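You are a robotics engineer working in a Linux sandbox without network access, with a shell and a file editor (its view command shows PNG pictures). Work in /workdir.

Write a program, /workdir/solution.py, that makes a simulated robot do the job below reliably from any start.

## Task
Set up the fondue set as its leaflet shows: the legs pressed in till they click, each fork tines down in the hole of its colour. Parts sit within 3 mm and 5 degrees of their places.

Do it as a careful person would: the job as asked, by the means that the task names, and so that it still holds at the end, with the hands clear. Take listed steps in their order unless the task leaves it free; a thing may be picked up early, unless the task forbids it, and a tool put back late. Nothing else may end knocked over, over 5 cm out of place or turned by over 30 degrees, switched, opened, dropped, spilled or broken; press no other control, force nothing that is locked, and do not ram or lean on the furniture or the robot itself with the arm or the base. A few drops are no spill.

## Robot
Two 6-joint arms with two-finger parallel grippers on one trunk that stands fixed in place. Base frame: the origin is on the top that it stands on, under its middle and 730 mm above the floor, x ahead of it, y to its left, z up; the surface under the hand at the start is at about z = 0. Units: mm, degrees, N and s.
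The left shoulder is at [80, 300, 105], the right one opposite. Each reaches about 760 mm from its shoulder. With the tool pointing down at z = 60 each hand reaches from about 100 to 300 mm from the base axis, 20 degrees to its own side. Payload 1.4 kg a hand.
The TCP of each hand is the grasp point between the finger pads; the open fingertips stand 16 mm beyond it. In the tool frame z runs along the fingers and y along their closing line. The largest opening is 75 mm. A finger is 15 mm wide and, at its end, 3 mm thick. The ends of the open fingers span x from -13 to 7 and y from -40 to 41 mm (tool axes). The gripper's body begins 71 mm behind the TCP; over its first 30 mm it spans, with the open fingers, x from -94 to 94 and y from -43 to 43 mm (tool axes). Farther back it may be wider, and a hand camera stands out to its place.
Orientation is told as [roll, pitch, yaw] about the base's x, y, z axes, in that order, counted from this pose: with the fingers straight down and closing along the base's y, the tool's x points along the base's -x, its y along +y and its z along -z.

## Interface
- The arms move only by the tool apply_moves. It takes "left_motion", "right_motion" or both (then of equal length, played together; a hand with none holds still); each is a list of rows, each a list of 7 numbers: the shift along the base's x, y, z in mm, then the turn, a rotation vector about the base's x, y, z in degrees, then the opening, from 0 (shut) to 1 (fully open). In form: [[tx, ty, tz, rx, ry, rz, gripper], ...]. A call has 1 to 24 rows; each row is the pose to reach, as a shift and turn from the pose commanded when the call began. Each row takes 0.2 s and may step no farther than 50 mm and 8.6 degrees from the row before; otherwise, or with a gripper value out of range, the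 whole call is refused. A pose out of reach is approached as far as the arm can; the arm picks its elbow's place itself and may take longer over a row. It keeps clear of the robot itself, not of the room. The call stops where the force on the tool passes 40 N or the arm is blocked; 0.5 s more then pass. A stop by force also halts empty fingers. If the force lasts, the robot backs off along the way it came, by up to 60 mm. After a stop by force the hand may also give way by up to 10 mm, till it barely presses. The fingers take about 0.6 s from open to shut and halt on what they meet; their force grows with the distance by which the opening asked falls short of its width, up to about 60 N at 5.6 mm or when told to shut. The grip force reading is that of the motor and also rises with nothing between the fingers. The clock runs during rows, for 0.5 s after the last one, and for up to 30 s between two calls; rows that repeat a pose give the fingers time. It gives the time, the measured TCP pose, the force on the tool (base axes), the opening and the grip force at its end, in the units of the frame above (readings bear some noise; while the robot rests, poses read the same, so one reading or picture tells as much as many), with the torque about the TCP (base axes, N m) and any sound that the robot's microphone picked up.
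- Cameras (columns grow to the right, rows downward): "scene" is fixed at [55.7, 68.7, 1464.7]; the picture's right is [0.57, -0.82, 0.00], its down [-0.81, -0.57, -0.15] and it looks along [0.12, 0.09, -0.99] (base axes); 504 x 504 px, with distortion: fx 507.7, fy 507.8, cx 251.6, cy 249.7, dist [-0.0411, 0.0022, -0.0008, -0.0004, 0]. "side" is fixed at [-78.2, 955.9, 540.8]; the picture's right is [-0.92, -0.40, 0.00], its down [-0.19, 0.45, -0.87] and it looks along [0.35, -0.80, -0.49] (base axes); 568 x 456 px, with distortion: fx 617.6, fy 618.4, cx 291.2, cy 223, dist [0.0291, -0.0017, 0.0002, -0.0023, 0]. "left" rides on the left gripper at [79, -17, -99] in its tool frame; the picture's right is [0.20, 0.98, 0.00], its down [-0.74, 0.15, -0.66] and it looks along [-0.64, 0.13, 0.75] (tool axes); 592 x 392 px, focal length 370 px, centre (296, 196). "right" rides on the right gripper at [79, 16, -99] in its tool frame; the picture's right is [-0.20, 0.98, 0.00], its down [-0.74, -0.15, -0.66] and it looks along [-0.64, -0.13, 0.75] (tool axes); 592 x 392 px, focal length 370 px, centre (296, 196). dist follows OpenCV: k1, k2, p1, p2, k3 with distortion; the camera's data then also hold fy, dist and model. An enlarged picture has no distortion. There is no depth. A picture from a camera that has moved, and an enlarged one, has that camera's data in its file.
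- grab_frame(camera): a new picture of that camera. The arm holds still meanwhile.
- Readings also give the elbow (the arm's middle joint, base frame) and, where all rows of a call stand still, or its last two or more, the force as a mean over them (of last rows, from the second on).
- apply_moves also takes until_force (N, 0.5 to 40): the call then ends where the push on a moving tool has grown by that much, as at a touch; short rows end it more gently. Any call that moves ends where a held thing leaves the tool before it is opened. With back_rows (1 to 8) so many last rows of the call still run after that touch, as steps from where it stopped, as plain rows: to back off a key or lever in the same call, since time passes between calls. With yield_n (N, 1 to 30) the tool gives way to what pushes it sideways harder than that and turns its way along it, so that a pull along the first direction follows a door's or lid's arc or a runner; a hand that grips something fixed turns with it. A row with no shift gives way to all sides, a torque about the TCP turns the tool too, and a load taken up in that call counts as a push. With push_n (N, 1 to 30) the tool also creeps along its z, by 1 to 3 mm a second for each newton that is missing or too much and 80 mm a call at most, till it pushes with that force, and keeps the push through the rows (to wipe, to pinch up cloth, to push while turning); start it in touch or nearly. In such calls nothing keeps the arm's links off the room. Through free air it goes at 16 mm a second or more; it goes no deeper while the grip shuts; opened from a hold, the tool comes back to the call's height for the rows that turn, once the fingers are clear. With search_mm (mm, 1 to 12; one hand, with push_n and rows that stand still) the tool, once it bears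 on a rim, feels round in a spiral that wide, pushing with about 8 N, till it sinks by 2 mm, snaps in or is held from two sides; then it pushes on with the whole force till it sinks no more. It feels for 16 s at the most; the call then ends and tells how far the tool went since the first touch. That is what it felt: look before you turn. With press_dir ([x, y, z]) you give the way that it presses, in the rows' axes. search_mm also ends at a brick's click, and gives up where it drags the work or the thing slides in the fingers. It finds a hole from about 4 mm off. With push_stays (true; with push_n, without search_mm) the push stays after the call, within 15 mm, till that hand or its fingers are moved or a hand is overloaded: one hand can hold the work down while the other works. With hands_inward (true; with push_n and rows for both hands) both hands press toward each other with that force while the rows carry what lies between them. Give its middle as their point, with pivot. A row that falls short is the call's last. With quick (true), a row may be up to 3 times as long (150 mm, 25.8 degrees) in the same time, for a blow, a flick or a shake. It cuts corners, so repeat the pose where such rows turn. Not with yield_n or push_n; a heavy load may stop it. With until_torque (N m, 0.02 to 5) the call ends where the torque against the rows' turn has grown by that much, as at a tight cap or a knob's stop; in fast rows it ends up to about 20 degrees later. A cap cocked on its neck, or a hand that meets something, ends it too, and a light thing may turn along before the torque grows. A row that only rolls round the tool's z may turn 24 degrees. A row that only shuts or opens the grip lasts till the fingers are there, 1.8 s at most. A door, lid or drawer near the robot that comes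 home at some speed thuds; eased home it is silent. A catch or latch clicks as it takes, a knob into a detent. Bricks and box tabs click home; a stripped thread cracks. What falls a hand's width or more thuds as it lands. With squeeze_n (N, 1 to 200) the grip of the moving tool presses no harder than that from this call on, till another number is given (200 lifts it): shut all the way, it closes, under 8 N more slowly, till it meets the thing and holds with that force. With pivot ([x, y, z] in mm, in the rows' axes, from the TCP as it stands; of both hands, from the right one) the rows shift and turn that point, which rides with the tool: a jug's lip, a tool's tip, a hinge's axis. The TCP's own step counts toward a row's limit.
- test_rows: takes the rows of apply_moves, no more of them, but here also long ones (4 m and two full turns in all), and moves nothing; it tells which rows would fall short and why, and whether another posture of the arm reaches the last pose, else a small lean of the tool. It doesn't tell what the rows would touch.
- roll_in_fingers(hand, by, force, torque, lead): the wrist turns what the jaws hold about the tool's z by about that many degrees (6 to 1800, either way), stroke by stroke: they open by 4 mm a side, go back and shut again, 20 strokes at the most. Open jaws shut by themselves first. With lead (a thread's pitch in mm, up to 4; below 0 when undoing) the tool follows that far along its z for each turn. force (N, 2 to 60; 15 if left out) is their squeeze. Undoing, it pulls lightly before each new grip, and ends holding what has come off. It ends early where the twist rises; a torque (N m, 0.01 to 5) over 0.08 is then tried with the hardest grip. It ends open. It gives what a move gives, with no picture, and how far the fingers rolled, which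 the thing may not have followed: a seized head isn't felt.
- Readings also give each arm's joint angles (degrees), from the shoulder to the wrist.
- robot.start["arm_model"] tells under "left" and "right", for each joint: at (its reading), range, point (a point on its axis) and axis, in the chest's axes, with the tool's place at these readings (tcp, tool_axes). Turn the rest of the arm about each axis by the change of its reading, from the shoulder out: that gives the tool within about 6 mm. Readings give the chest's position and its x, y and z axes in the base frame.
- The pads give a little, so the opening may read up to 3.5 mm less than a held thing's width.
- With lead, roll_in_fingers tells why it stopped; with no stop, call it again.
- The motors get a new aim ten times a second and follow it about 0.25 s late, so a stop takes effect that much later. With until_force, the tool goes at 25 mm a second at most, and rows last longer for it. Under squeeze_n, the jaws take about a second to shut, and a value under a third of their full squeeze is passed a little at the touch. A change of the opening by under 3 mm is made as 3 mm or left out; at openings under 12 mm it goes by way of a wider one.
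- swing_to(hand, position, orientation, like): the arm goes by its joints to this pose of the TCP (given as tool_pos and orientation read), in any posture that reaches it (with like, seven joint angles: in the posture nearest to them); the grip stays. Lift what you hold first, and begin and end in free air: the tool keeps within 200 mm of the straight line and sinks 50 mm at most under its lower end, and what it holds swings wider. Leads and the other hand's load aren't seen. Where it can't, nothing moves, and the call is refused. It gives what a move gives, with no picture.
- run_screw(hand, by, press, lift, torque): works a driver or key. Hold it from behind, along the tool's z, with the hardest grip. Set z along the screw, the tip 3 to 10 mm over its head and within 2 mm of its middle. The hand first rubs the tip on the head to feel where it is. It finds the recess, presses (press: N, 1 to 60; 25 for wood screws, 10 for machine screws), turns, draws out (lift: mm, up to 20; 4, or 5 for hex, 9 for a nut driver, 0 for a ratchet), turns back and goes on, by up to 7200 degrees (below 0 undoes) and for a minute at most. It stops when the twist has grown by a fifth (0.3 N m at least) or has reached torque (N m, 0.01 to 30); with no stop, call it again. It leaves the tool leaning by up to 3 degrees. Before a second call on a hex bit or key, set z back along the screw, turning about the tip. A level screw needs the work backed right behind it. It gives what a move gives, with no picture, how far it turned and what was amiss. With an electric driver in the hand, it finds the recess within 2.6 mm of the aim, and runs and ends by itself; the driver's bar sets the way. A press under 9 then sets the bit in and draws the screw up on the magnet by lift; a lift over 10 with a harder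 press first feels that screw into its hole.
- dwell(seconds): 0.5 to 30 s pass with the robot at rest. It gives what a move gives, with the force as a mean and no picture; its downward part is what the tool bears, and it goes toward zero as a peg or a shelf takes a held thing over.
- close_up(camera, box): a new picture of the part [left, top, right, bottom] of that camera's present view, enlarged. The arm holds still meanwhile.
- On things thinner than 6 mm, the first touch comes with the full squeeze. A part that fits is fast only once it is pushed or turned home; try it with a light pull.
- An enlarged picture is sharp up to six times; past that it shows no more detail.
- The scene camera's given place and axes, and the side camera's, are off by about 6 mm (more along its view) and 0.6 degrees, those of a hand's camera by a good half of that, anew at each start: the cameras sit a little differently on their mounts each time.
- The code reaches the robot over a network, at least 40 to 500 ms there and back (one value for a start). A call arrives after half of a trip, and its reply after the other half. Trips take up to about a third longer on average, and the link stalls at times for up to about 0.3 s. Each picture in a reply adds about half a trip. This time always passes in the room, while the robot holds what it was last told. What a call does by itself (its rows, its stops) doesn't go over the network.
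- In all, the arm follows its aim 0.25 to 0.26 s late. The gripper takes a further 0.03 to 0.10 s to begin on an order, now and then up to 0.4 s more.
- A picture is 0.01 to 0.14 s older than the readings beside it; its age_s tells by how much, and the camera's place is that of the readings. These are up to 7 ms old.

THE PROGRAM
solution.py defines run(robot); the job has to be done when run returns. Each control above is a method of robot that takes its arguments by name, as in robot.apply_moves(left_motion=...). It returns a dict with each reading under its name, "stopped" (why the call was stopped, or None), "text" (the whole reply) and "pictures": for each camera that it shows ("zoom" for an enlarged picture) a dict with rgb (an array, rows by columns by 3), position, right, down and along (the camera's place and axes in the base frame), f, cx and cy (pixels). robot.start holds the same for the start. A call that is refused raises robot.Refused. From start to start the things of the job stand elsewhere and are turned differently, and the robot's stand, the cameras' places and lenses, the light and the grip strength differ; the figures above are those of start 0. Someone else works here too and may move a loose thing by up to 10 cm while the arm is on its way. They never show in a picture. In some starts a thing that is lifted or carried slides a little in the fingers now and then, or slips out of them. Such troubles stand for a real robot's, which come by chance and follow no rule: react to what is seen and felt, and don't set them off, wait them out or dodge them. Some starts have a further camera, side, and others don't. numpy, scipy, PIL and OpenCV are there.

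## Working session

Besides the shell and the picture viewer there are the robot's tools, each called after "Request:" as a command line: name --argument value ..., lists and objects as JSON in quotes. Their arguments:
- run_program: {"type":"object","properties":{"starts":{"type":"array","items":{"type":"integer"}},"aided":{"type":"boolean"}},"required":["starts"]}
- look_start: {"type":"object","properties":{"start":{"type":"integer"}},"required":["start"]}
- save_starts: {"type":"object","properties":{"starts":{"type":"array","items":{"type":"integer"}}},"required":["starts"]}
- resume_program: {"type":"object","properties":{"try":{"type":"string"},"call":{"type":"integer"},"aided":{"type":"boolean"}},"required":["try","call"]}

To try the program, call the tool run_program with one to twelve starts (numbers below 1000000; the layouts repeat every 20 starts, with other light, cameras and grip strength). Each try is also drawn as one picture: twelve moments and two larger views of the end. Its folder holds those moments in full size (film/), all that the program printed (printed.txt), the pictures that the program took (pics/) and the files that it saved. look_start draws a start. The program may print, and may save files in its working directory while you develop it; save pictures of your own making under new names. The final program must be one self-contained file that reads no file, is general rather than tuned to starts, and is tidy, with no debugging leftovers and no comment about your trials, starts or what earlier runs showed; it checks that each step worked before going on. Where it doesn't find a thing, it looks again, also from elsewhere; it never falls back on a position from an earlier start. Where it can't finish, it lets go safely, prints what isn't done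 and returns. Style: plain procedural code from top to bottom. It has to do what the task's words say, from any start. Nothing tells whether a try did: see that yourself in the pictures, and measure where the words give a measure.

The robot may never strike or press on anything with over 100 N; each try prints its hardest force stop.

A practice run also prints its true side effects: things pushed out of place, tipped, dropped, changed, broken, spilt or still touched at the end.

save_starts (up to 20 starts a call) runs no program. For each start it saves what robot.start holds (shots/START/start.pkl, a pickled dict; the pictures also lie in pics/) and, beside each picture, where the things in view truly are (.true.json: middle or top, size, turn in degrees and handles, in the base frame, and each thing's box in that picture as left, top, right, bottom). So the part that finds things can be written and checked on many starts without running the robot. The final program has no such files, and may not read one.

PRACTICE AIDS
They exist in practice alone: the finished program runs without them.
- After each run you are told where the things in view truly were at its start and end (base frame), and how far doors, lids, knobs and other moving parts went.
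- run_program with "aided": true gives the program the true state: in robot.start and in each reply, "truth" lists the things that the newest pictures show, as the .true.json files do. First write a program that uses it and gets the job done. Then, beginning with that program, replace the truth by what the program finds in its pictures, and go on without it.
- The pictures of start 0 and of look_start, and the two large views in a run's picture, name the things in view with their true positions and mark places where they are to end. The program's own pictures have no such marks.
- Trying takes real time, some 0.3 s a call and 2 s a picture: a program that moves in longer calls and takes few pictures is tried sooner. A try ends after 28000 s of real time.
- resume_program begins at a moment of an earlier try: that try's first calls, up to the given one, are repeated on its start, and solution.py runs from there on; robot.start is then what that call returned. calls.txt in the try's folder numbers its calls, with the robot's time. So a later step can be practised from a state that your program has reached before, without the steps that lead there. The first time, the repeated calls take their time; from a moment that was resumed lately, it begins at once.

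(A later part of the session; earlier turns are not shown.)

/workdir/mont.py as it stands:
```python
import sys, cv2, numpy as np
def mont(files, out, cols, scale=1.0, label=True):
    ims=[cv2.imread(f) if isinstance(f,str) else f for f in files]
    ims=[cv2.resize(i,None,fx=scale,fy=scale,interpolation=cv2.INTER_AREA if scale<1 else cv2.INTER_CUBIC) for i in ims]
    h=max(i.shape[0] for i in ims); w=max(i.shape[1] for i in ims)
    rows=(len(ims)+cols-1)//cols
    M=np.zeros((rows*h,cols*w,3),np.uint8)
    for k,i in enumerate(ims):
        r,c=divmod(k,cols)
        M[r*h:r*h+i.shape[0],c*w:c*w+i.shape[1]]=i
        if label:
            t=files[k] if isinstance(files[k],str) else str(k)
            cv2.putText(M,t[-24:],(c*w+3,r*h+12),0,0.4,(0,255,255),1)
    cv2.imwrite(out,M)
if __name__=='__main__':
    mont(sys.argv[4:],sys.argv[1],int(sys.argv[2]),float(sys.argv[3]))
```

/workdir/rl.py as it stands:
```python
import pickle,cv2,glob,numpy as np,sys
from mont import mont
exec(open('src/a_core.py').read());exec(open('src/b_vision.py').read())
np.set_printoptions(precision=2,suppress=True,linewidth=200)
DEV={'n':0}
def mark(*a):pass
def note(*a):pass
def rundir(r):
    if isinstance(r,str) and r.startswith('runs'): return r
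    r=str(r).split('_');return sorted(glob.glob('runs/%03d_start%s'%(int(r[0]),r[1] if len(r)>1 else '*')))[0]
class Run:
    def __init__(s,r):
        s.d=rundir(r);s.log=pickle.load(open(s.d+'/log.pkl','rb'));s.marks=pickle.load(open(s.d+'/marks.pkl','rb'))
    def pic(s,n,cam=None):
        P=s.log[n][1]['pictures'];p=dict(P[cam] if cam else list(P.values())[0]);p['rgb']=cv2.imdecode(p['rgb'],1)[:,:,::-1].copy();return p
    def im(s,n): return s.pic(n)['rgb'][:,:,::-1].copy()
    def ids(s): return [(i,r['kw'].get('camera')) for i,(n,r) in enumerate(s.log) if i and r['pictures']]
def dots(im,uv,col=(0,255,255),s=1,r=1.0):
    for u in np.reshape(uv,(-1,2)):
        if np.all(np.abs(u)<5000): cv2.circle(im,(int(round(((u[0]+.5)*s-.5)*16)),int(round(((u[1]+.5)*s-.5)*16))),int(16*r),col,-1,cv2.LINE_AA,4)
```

View /workdir/v/a.png

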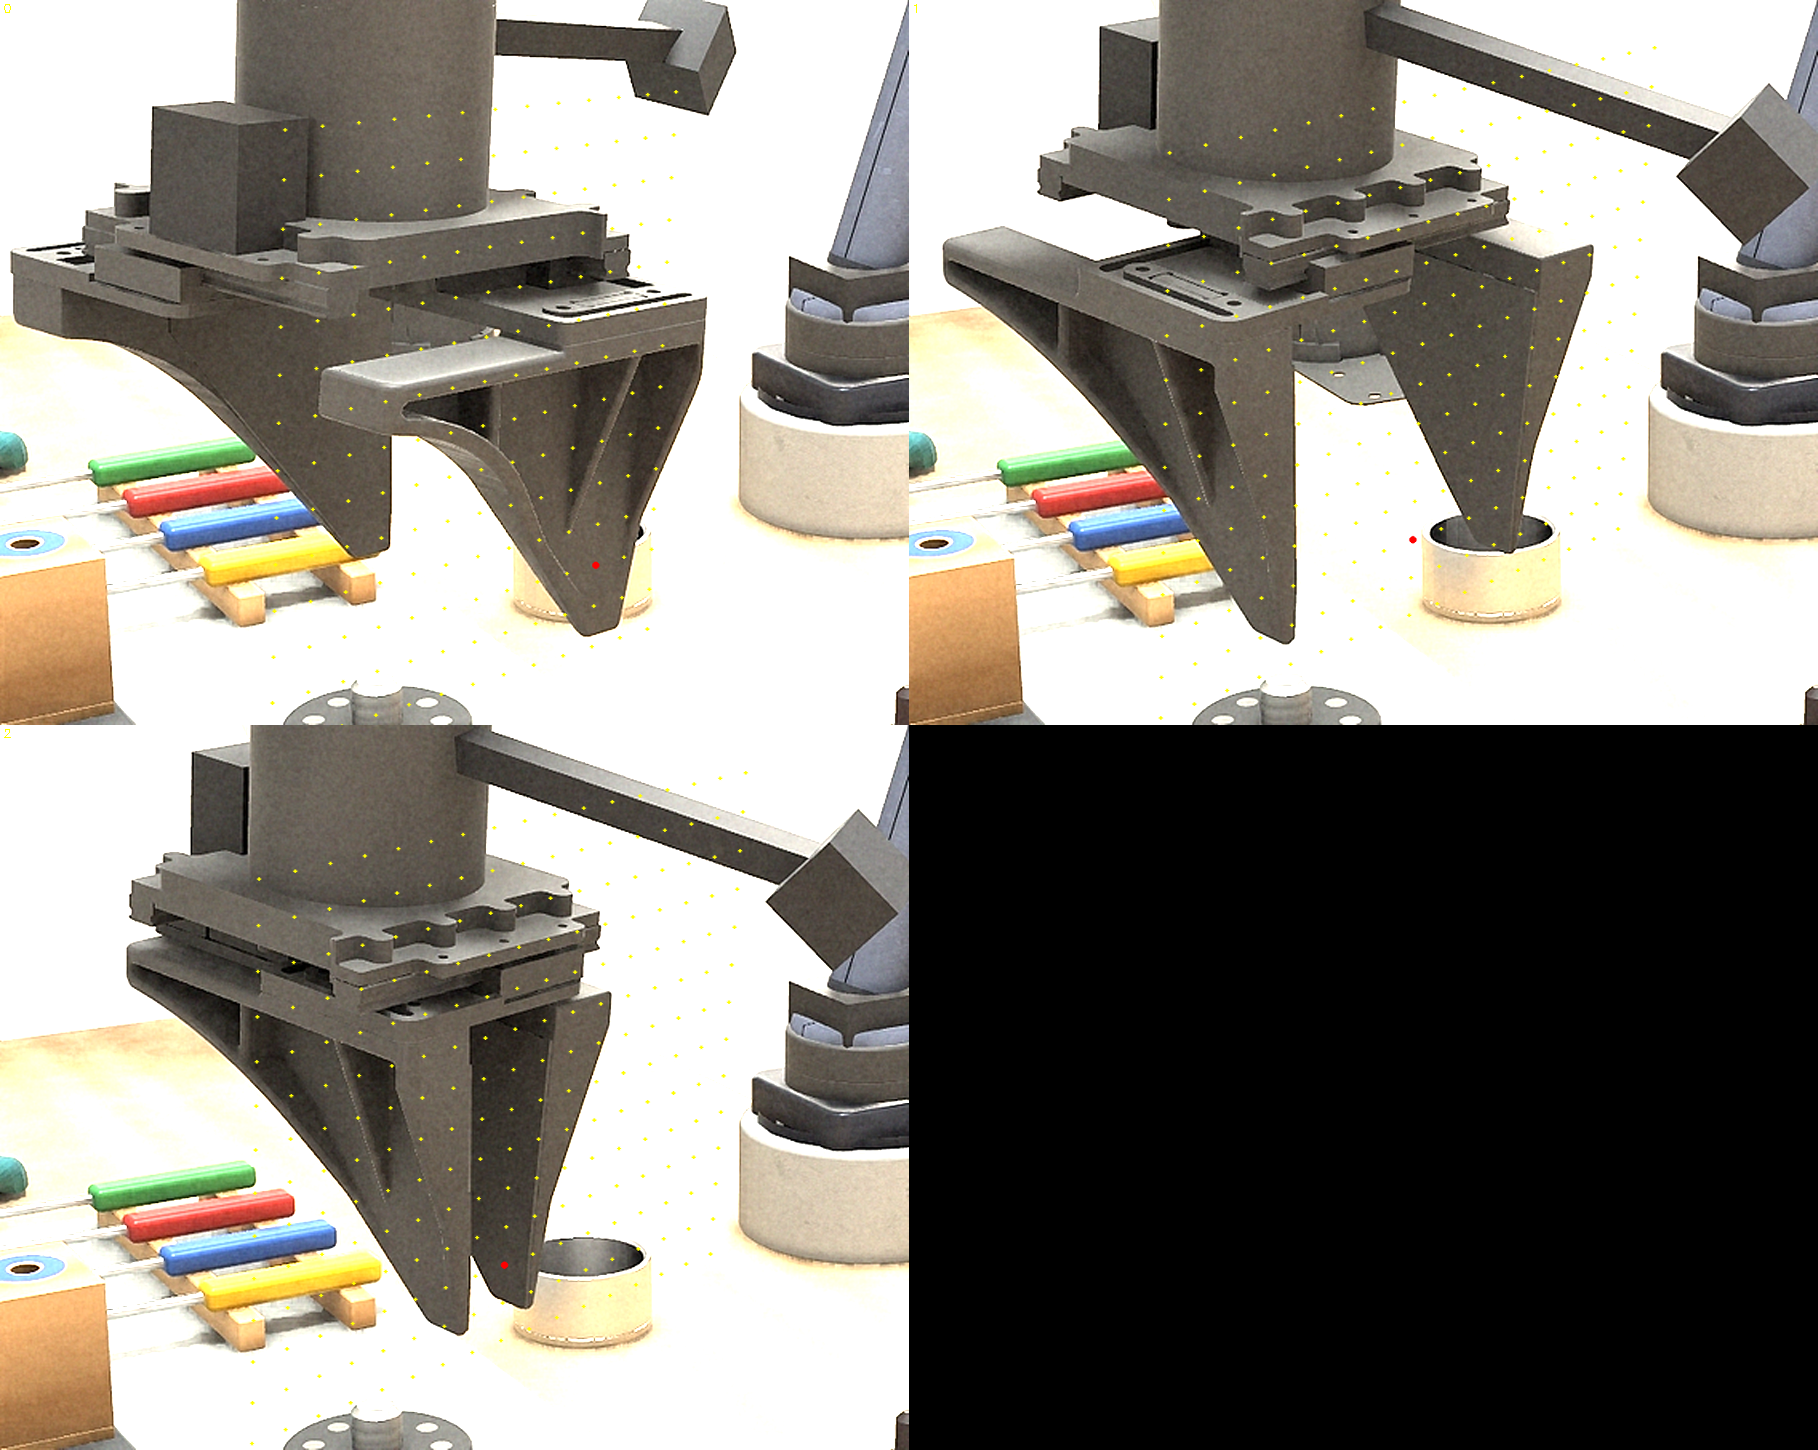

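View /workdir/v/b.png

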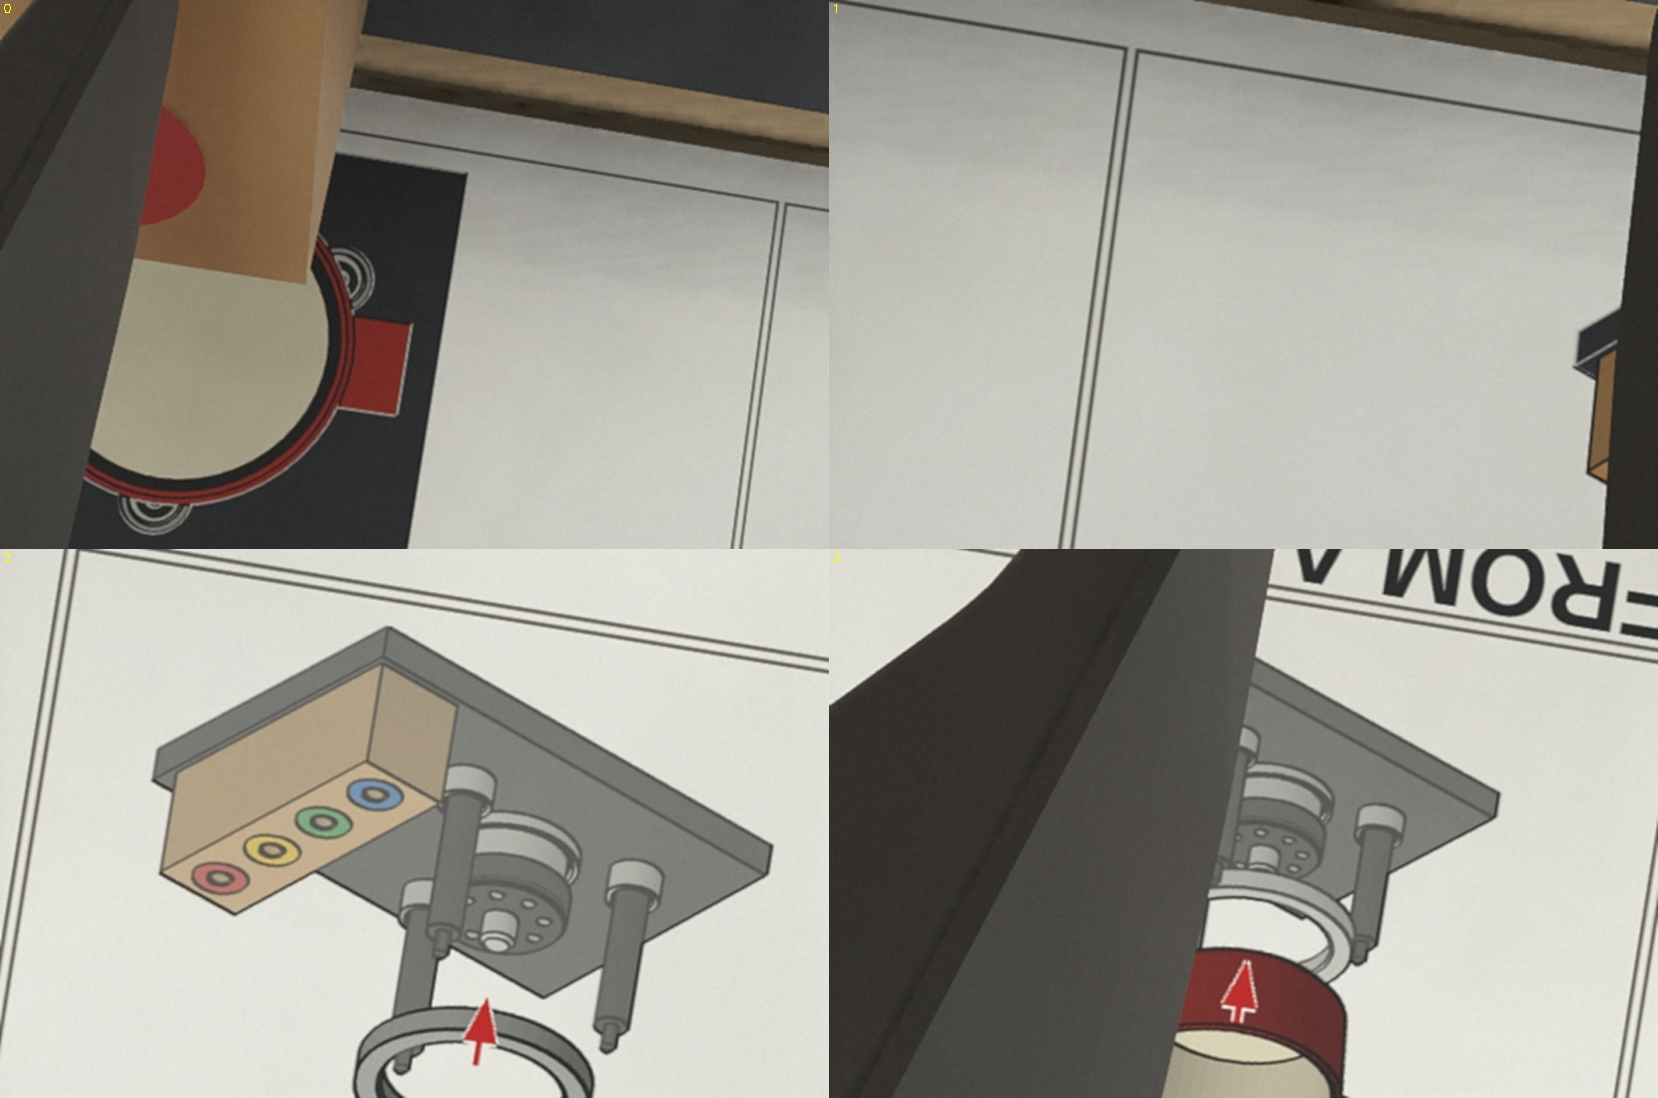

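```bash
cd /workdir && ls && wc -l src/*.py e1.py rl.py mont.py && cat src/a_core.py
```

```text
ba1.pkl
ba1.py
cal1.pkl
cal1.py
cal2.py
cal3.py
dims1.py
e1.py
fk_search.py
geo.py
kin.py
lg.py
mont.py
p1.py
p2.py
pics
probe_lib.py
rl.py
runs
shots
solution.py
src
start0
v
  254 src/a_core.py
  191 src/b_vision.py
   41 src/z_dev.py
   65 e1.py
   20 rl.py
   16 mont.py
  587 total
import cv2
import numpy as np
from scipy.ndimage import map_coordinates
from scipy.optimize import least_squares
from scipy.spatial.transform import Rotation

# ------------------------------------------------------------------ geometry

DOWN = np.diag([-1.0, 1.0, -1.0, 1.0])
UP = np.array([0.0, 0.0, 1.0])


class Failed(Exception):
    """A step did not work; the message says why."""


def frame(place=(0, 0, 0), turn=(0, 0, 0)):
    """Pose(s) from a place and a rotation vector in degrees."""
    place, turn = np.broadcast_arrays(np.asarray(place, float), np.asarray(turn, float))
    pose = np.tile(np.eye(4), place.shape[:-1] + (1, 1))
    pose[..., :3, :3] = Rotation.from_rotvec(turn.copy(), degrees=True).as_matrix()
    pose[..., :3, 3] = place
    return pose


def about(axis, degrees):
    """Rotation(s) about the x, y or z axis."""
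    return frame(turn=np.multiply.outer(degrees, np.eye(3)['xyz'.index(axis)]))


def nudge(six):
    return frame(six[..., :3], six[..., 3:])


def six_of(pose):
    turn = Rotation.from_matrix(pose[..., :3, :3]).as_rotvec(degrees=True)
    return np.concatenate([pose[..., :3, 3], turn], -1)


def inverse(pose):
    return np.linalg.inv(pose)


def carry(pose, points):
    """Points moved by a pose, or by each of several poses."""
    return np.asarray(points, float) @ np.swapaxes(pose[..., :3, :3], -1, -2) + pose[..., None, :3, 3]


def raised(pose, height):
    return frame([0, 0, height]) @ pose


def length(vectors):
    return np.linalg.norm(vectors, axis=-1)


def unit(vectors):
    return vectors / (length(vectors)[..., None] + 1e-12)


def heading(vector):
    return np.degrees(np.arctan2(vector[1], vector[0]))


def angle(a, b):
    return np.degrees(np.arccos(np.clip(unit(a) @ unit(b), -1, 1)))


def swung(pose, axis, direction):
    """The pose turned the shortest way, about its origin, till one of its axes has that direction."""
    turn = unit(np.cross(pose[:3, axis], direction)) * angle(pose[:3, axis], direction)
    return frame(pose[:3, 3], turn) @ frame(-pose[:3, 3]) @ pose


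def circle(radius, z=0.0, count=16):
    a = np.linspace(0, 2 * np.pi, count, endpoint=False)
    return np.stack([radius * np.cos(a), radius * np.sin(a), np.full(count, float(z))], 1)


def grid(*axes):
    return np.stack(np.meshgrid(*axes, indexing='ij'), -1).reshape(-1, len(axes)).astype(float)


# ------------------------------------------------------------------ the arm's model

JOINTS = [0, 1, 3, 4, 5, 6]
# What is calibrated, with its expected size: joint zeros, the arm's mount, the camera's mount.
FIT_SPREAD = np.array([2, 1, 1, 4, 4, 4, 12, 12, 8, 0.6, 0.6, 0.01, 3, 3, 3, 0.3, 0.3, 0.3])


def read_tool(reply, hand):
    turn = Rotation.from_euler('xyz', reply[hand + '_orientation'], degrees=True).as_rotvec(degrees=True)
    return frame(reply[hand + '_tool_pos'], turn) @ DOWN


def read_camera(picture):
    axes = np.array([picture['right'], picture['down'], picture['along']]).T
    return frame(picture['position'], Rotation.from_matrix(axes).as_rotvec(degrees=True))


def describe_arm(robot, hand):
    """Link lengths, limits and present state of one arm."""
    model = robot.start['arm_model'][hand]
    chest = np.array(robot.start['chest position'])
    points, axes = np.array(model['point'])[JOINTS] + chest, np.array(model['axis'])[JOINTS]
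    angles = np.array(model['at'])[JOINTS]
    wrist = points[5] + axes[5] * (axes[5] @ (points[4] - points[5]))
    forearm = points[3] - points[2]
    tool = read_tool(robot.start, hand)
    return {
        'robot': robot, 'hand': hand, 'sign': np.sign(axes[0, 2]),
        'foot': np.array([*points[0, :2], 0]), 'shoulder': (length((points[1] - points[0])[:2]), points[1, 2]),
        'links': (length(points[2] - points[1]), length(forearm), length(wrist - points[3])),
        'crank': angle(forearm, UP) - angles[1] - angles[2],
        'wrist': np.array(model['tool_axes']) @ (wrist - chest - model['tcp']),
        'limits': np.array(model['range'])[JOINTS],
        'camera': inverse(tool) @ read_camera(robot.start['pictures'][hand]),
        'fit': np.zeros(len(FIT_SPREAD)), 'command': tool, 'reading': tool, 'reply': robot.start,
        'opening': 75.0, 'load': None}


def link_points(arm, q):
    """Shoulder, elbow and the two wrist joints for joint angles q."""
    azimuth = np.radians(arm['sign'] * q[..., 0])
    slopes = np.radians([q[..., 1], q[..., 1] + q[..., 2] + arm['crank'], q[..., 1:4].sum(-1)])
    radius, z = (np.full(azimuth.shape, v) for v in arm['shoulder'])
    points = []
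    for link, slope in zip((0, *arm['links']), (0, *slopes)):
        radius, z = radius + link * np.sin(slope), z + link * np.cos(slope)
        points.append(arm['foot'] + np.stack([radius * np.cos(azimuth), radius * np.sin(azimuth), z], -1))
    return np.stack(points, -2)


def forward(arm, q):
    sign = arm['sign']
    return (frame(link_points(arm, q)[..., 3, :]) @ about('z', sign * q[..., 0]) @ about('y', q[..., 1:4].sum(-1) - 180)
            @ about('x', sign * (90 - q[..., 4])) @ about('z', -sign * q[..., 5]) @ DOWN @ frame(-arm['wrist']))


def backward(arm, tool):
    """Joint angles for tool pose(s); the elbow's angle is far out of range where it can't reach."""
    upper, fore, short = arm['links']
    wrist = carry(tool, [arm['wrist']])[..., 0, :] - arm['foot']
    azimuth = np.degrees(np.arctan2(wrist[..., 1], wrist[..., 0]))
    rest = (about('z', -azimuth) @ tool @ DOWN)[..., :3, :3]
    pitch = np.arctan2(rest[..., 0, 2], rest[..., 2, 2])
    swing = np.degrees(np.arcsin(np.clip(rest[..., 1, 2], -1, 1)))
    roll = np.degrees(np.arctan2(rest[..., 1, 0], rest[..., 1, 1]))
    out = length(wrist[..., :2]) + short * np.sin(pitch) - arm['shoulder'][0]
    high = wrist[..., 2] + short * np.cos(pitch) - arm['shoulder'][1]
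    cosine = (out ** 2 + high ** 2 - upper ** 2 - fore ** 2) / (2 * upper * fore)
    bend = np.arccos(np.clip(cosine, -1, 1))
    lean = np.degrees(np.arctan2(out, high) - np.arctan2(fore * np.sin(bend), upper + fore * np.cos(bend)))
    elbow = np.where(cosine > 0.985, -90.0, np.degrees(bend) - arm['crank'])
    sign = arm['sign']
    return np.stack([sign * azimuth, lean, elbow, np.degrees(pitch) + 180 - lean - elbow,
                     90 + sign * swing, -sign * roll], -1)


def mount(arm, fit):
    return frame(arm['foot']) @ nudge(fit[6:12]) @ frame(-arm['foot'])


def true_tool(arm, q, fit=None):
    """Where the tool truly is when the motors read q."""
    fit = arm['fit'] if fit is None else fit
    return mount(arm, fit) @ forward(arm, q + fit[:6])


def hand_camera(arm, fit=None):
    """The hand camera's true pose in the tool's frame."""
    return arm['camera'] @ nudge((arm['fit'] if fit is None else fit)[12:])


def motor_angles(arm, tool):
    return backward(arm, inverse(mount(arm, arm['fit'])) @ tool) - arm['fit'][:6]


def joint_room(arm, q):
    """Degrees left to the nearest joint limit."""
    return np.minimum(q - arm['limits'][:, 0], arm['limits'][:, 1] - q).min(-1)


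def angles_now(arm):
    return backward(arm, arm['reading'])


def tool_now(arm):
    return true_tool(arm, angles_now(arm))


def tool_aim(arm):
    return true_tool(arm, backward(arm, arm['command']))


# ------------------------------------------------------------------ moving

def play(arm, angles, **options):
    """Send the arm through these motor angles, one a row. Returns False if it was stopped on the way."""
    hand, poses = arm['hand'], forward(arm, np.array(angles))
    for first in range(0, len(poses), 24):
        part = poses[first:first + 24]
        turns = six_of(part @ inverse(arm['command']))[:, 3:]
        rows = np.c_[part[:, :3, 3] - arm['command'][:3, 3], turns, np.full(len(part), arm['opening'] / 75)]
        reply = arm['robot'].apply_moves(**{hand + '_motion': rows.tolist()}, **options)
        arm.update(reply=reply, reading=read_tool(reply, hand), command=part[-1])
        note('play', hand, len(part), reply['clock'], 'at', tool_now(arm)[:3, 3], 'lag', arm['reading'][:3, 3] - part[-1][:3, 3], 'F', reply[hand + '_contact_force'], 'w', reply[hand + '_width'], reply[hand + '_grasp_force'], options or '', extra(reply))  # dbg
        if reply['stopped'] or 'out of reach' in reply['text']:
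            arm['command'] = arm['reading']
            return False
    return True


def paced(arm, dense, speed):
    """Rows along a dense list of motor angles: about `speed` mm a row at most, easing in and out."""
    poses = forward(arm, dense)
    steps = six_of(inverse(poses[:-1]) @ poses[1:])
    joint_steps = np.abs(np.diff(dense, axis=0)).max(1)
    cost = np.max([length(steps[:, :3]) / speed, length(steps[:, 3:]) / 6.5, joint_steps / 9], 0)
    cost = np.r_[0, np.cumsum(cost + 1e-9)]
    count = int(cost[-1] * 1.15) + 2
    rate = np.minimum(np.minimum(np.arange(1, count + 1), np.arange(count, 0, -1)) / 2, 1)
    marks = np.cumsum(rate) / rate.sum() * cost[-1]
    return np.stack([np.interp(marks, cost, joint) for joint in dense.T], 1)


def straight(start, end, count=24):
    """Poses along a straight line."""
    share = np.linspace(0, 1, count)[:, None]
    return start @ nudge(share * six_of(inverse(start) @ end))


def glide(arm, tool, speed=12.0, **options):
    """Move the tool along a straight line. Returns False if it was stopped on the way."""
    dense = motor_angles(arm, straight(tool_aim(arm), tool))
    if joint_room(arm, dense[1:]).min() < min(0.3, joint_room(arm, dense[0]) - 0.1):
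        raise Failed('a straight move is out of reach')
    return play(arm, paced(arm, dense, speed), **options)


def settle(arm, tool, within=0.35):
    """In free air: correct the command till the readings say that the tool is there."""
    for _ in range(4):
        off = six_of(inverse(tool) @ tool_now(arm))
        if length(off[:3]) < within and length(off[3:]) < within:
            return
        arm['command'] = arm['reading']
        glide(arm, tool, 5)


def set_opening(arm, opening, **options):
    arm['opening'] = float(opening)
    play(arm, [backward(arm, arm['command'])] * 2, **options)
    return arm['reply'][arm['hand'] + '_width']
```

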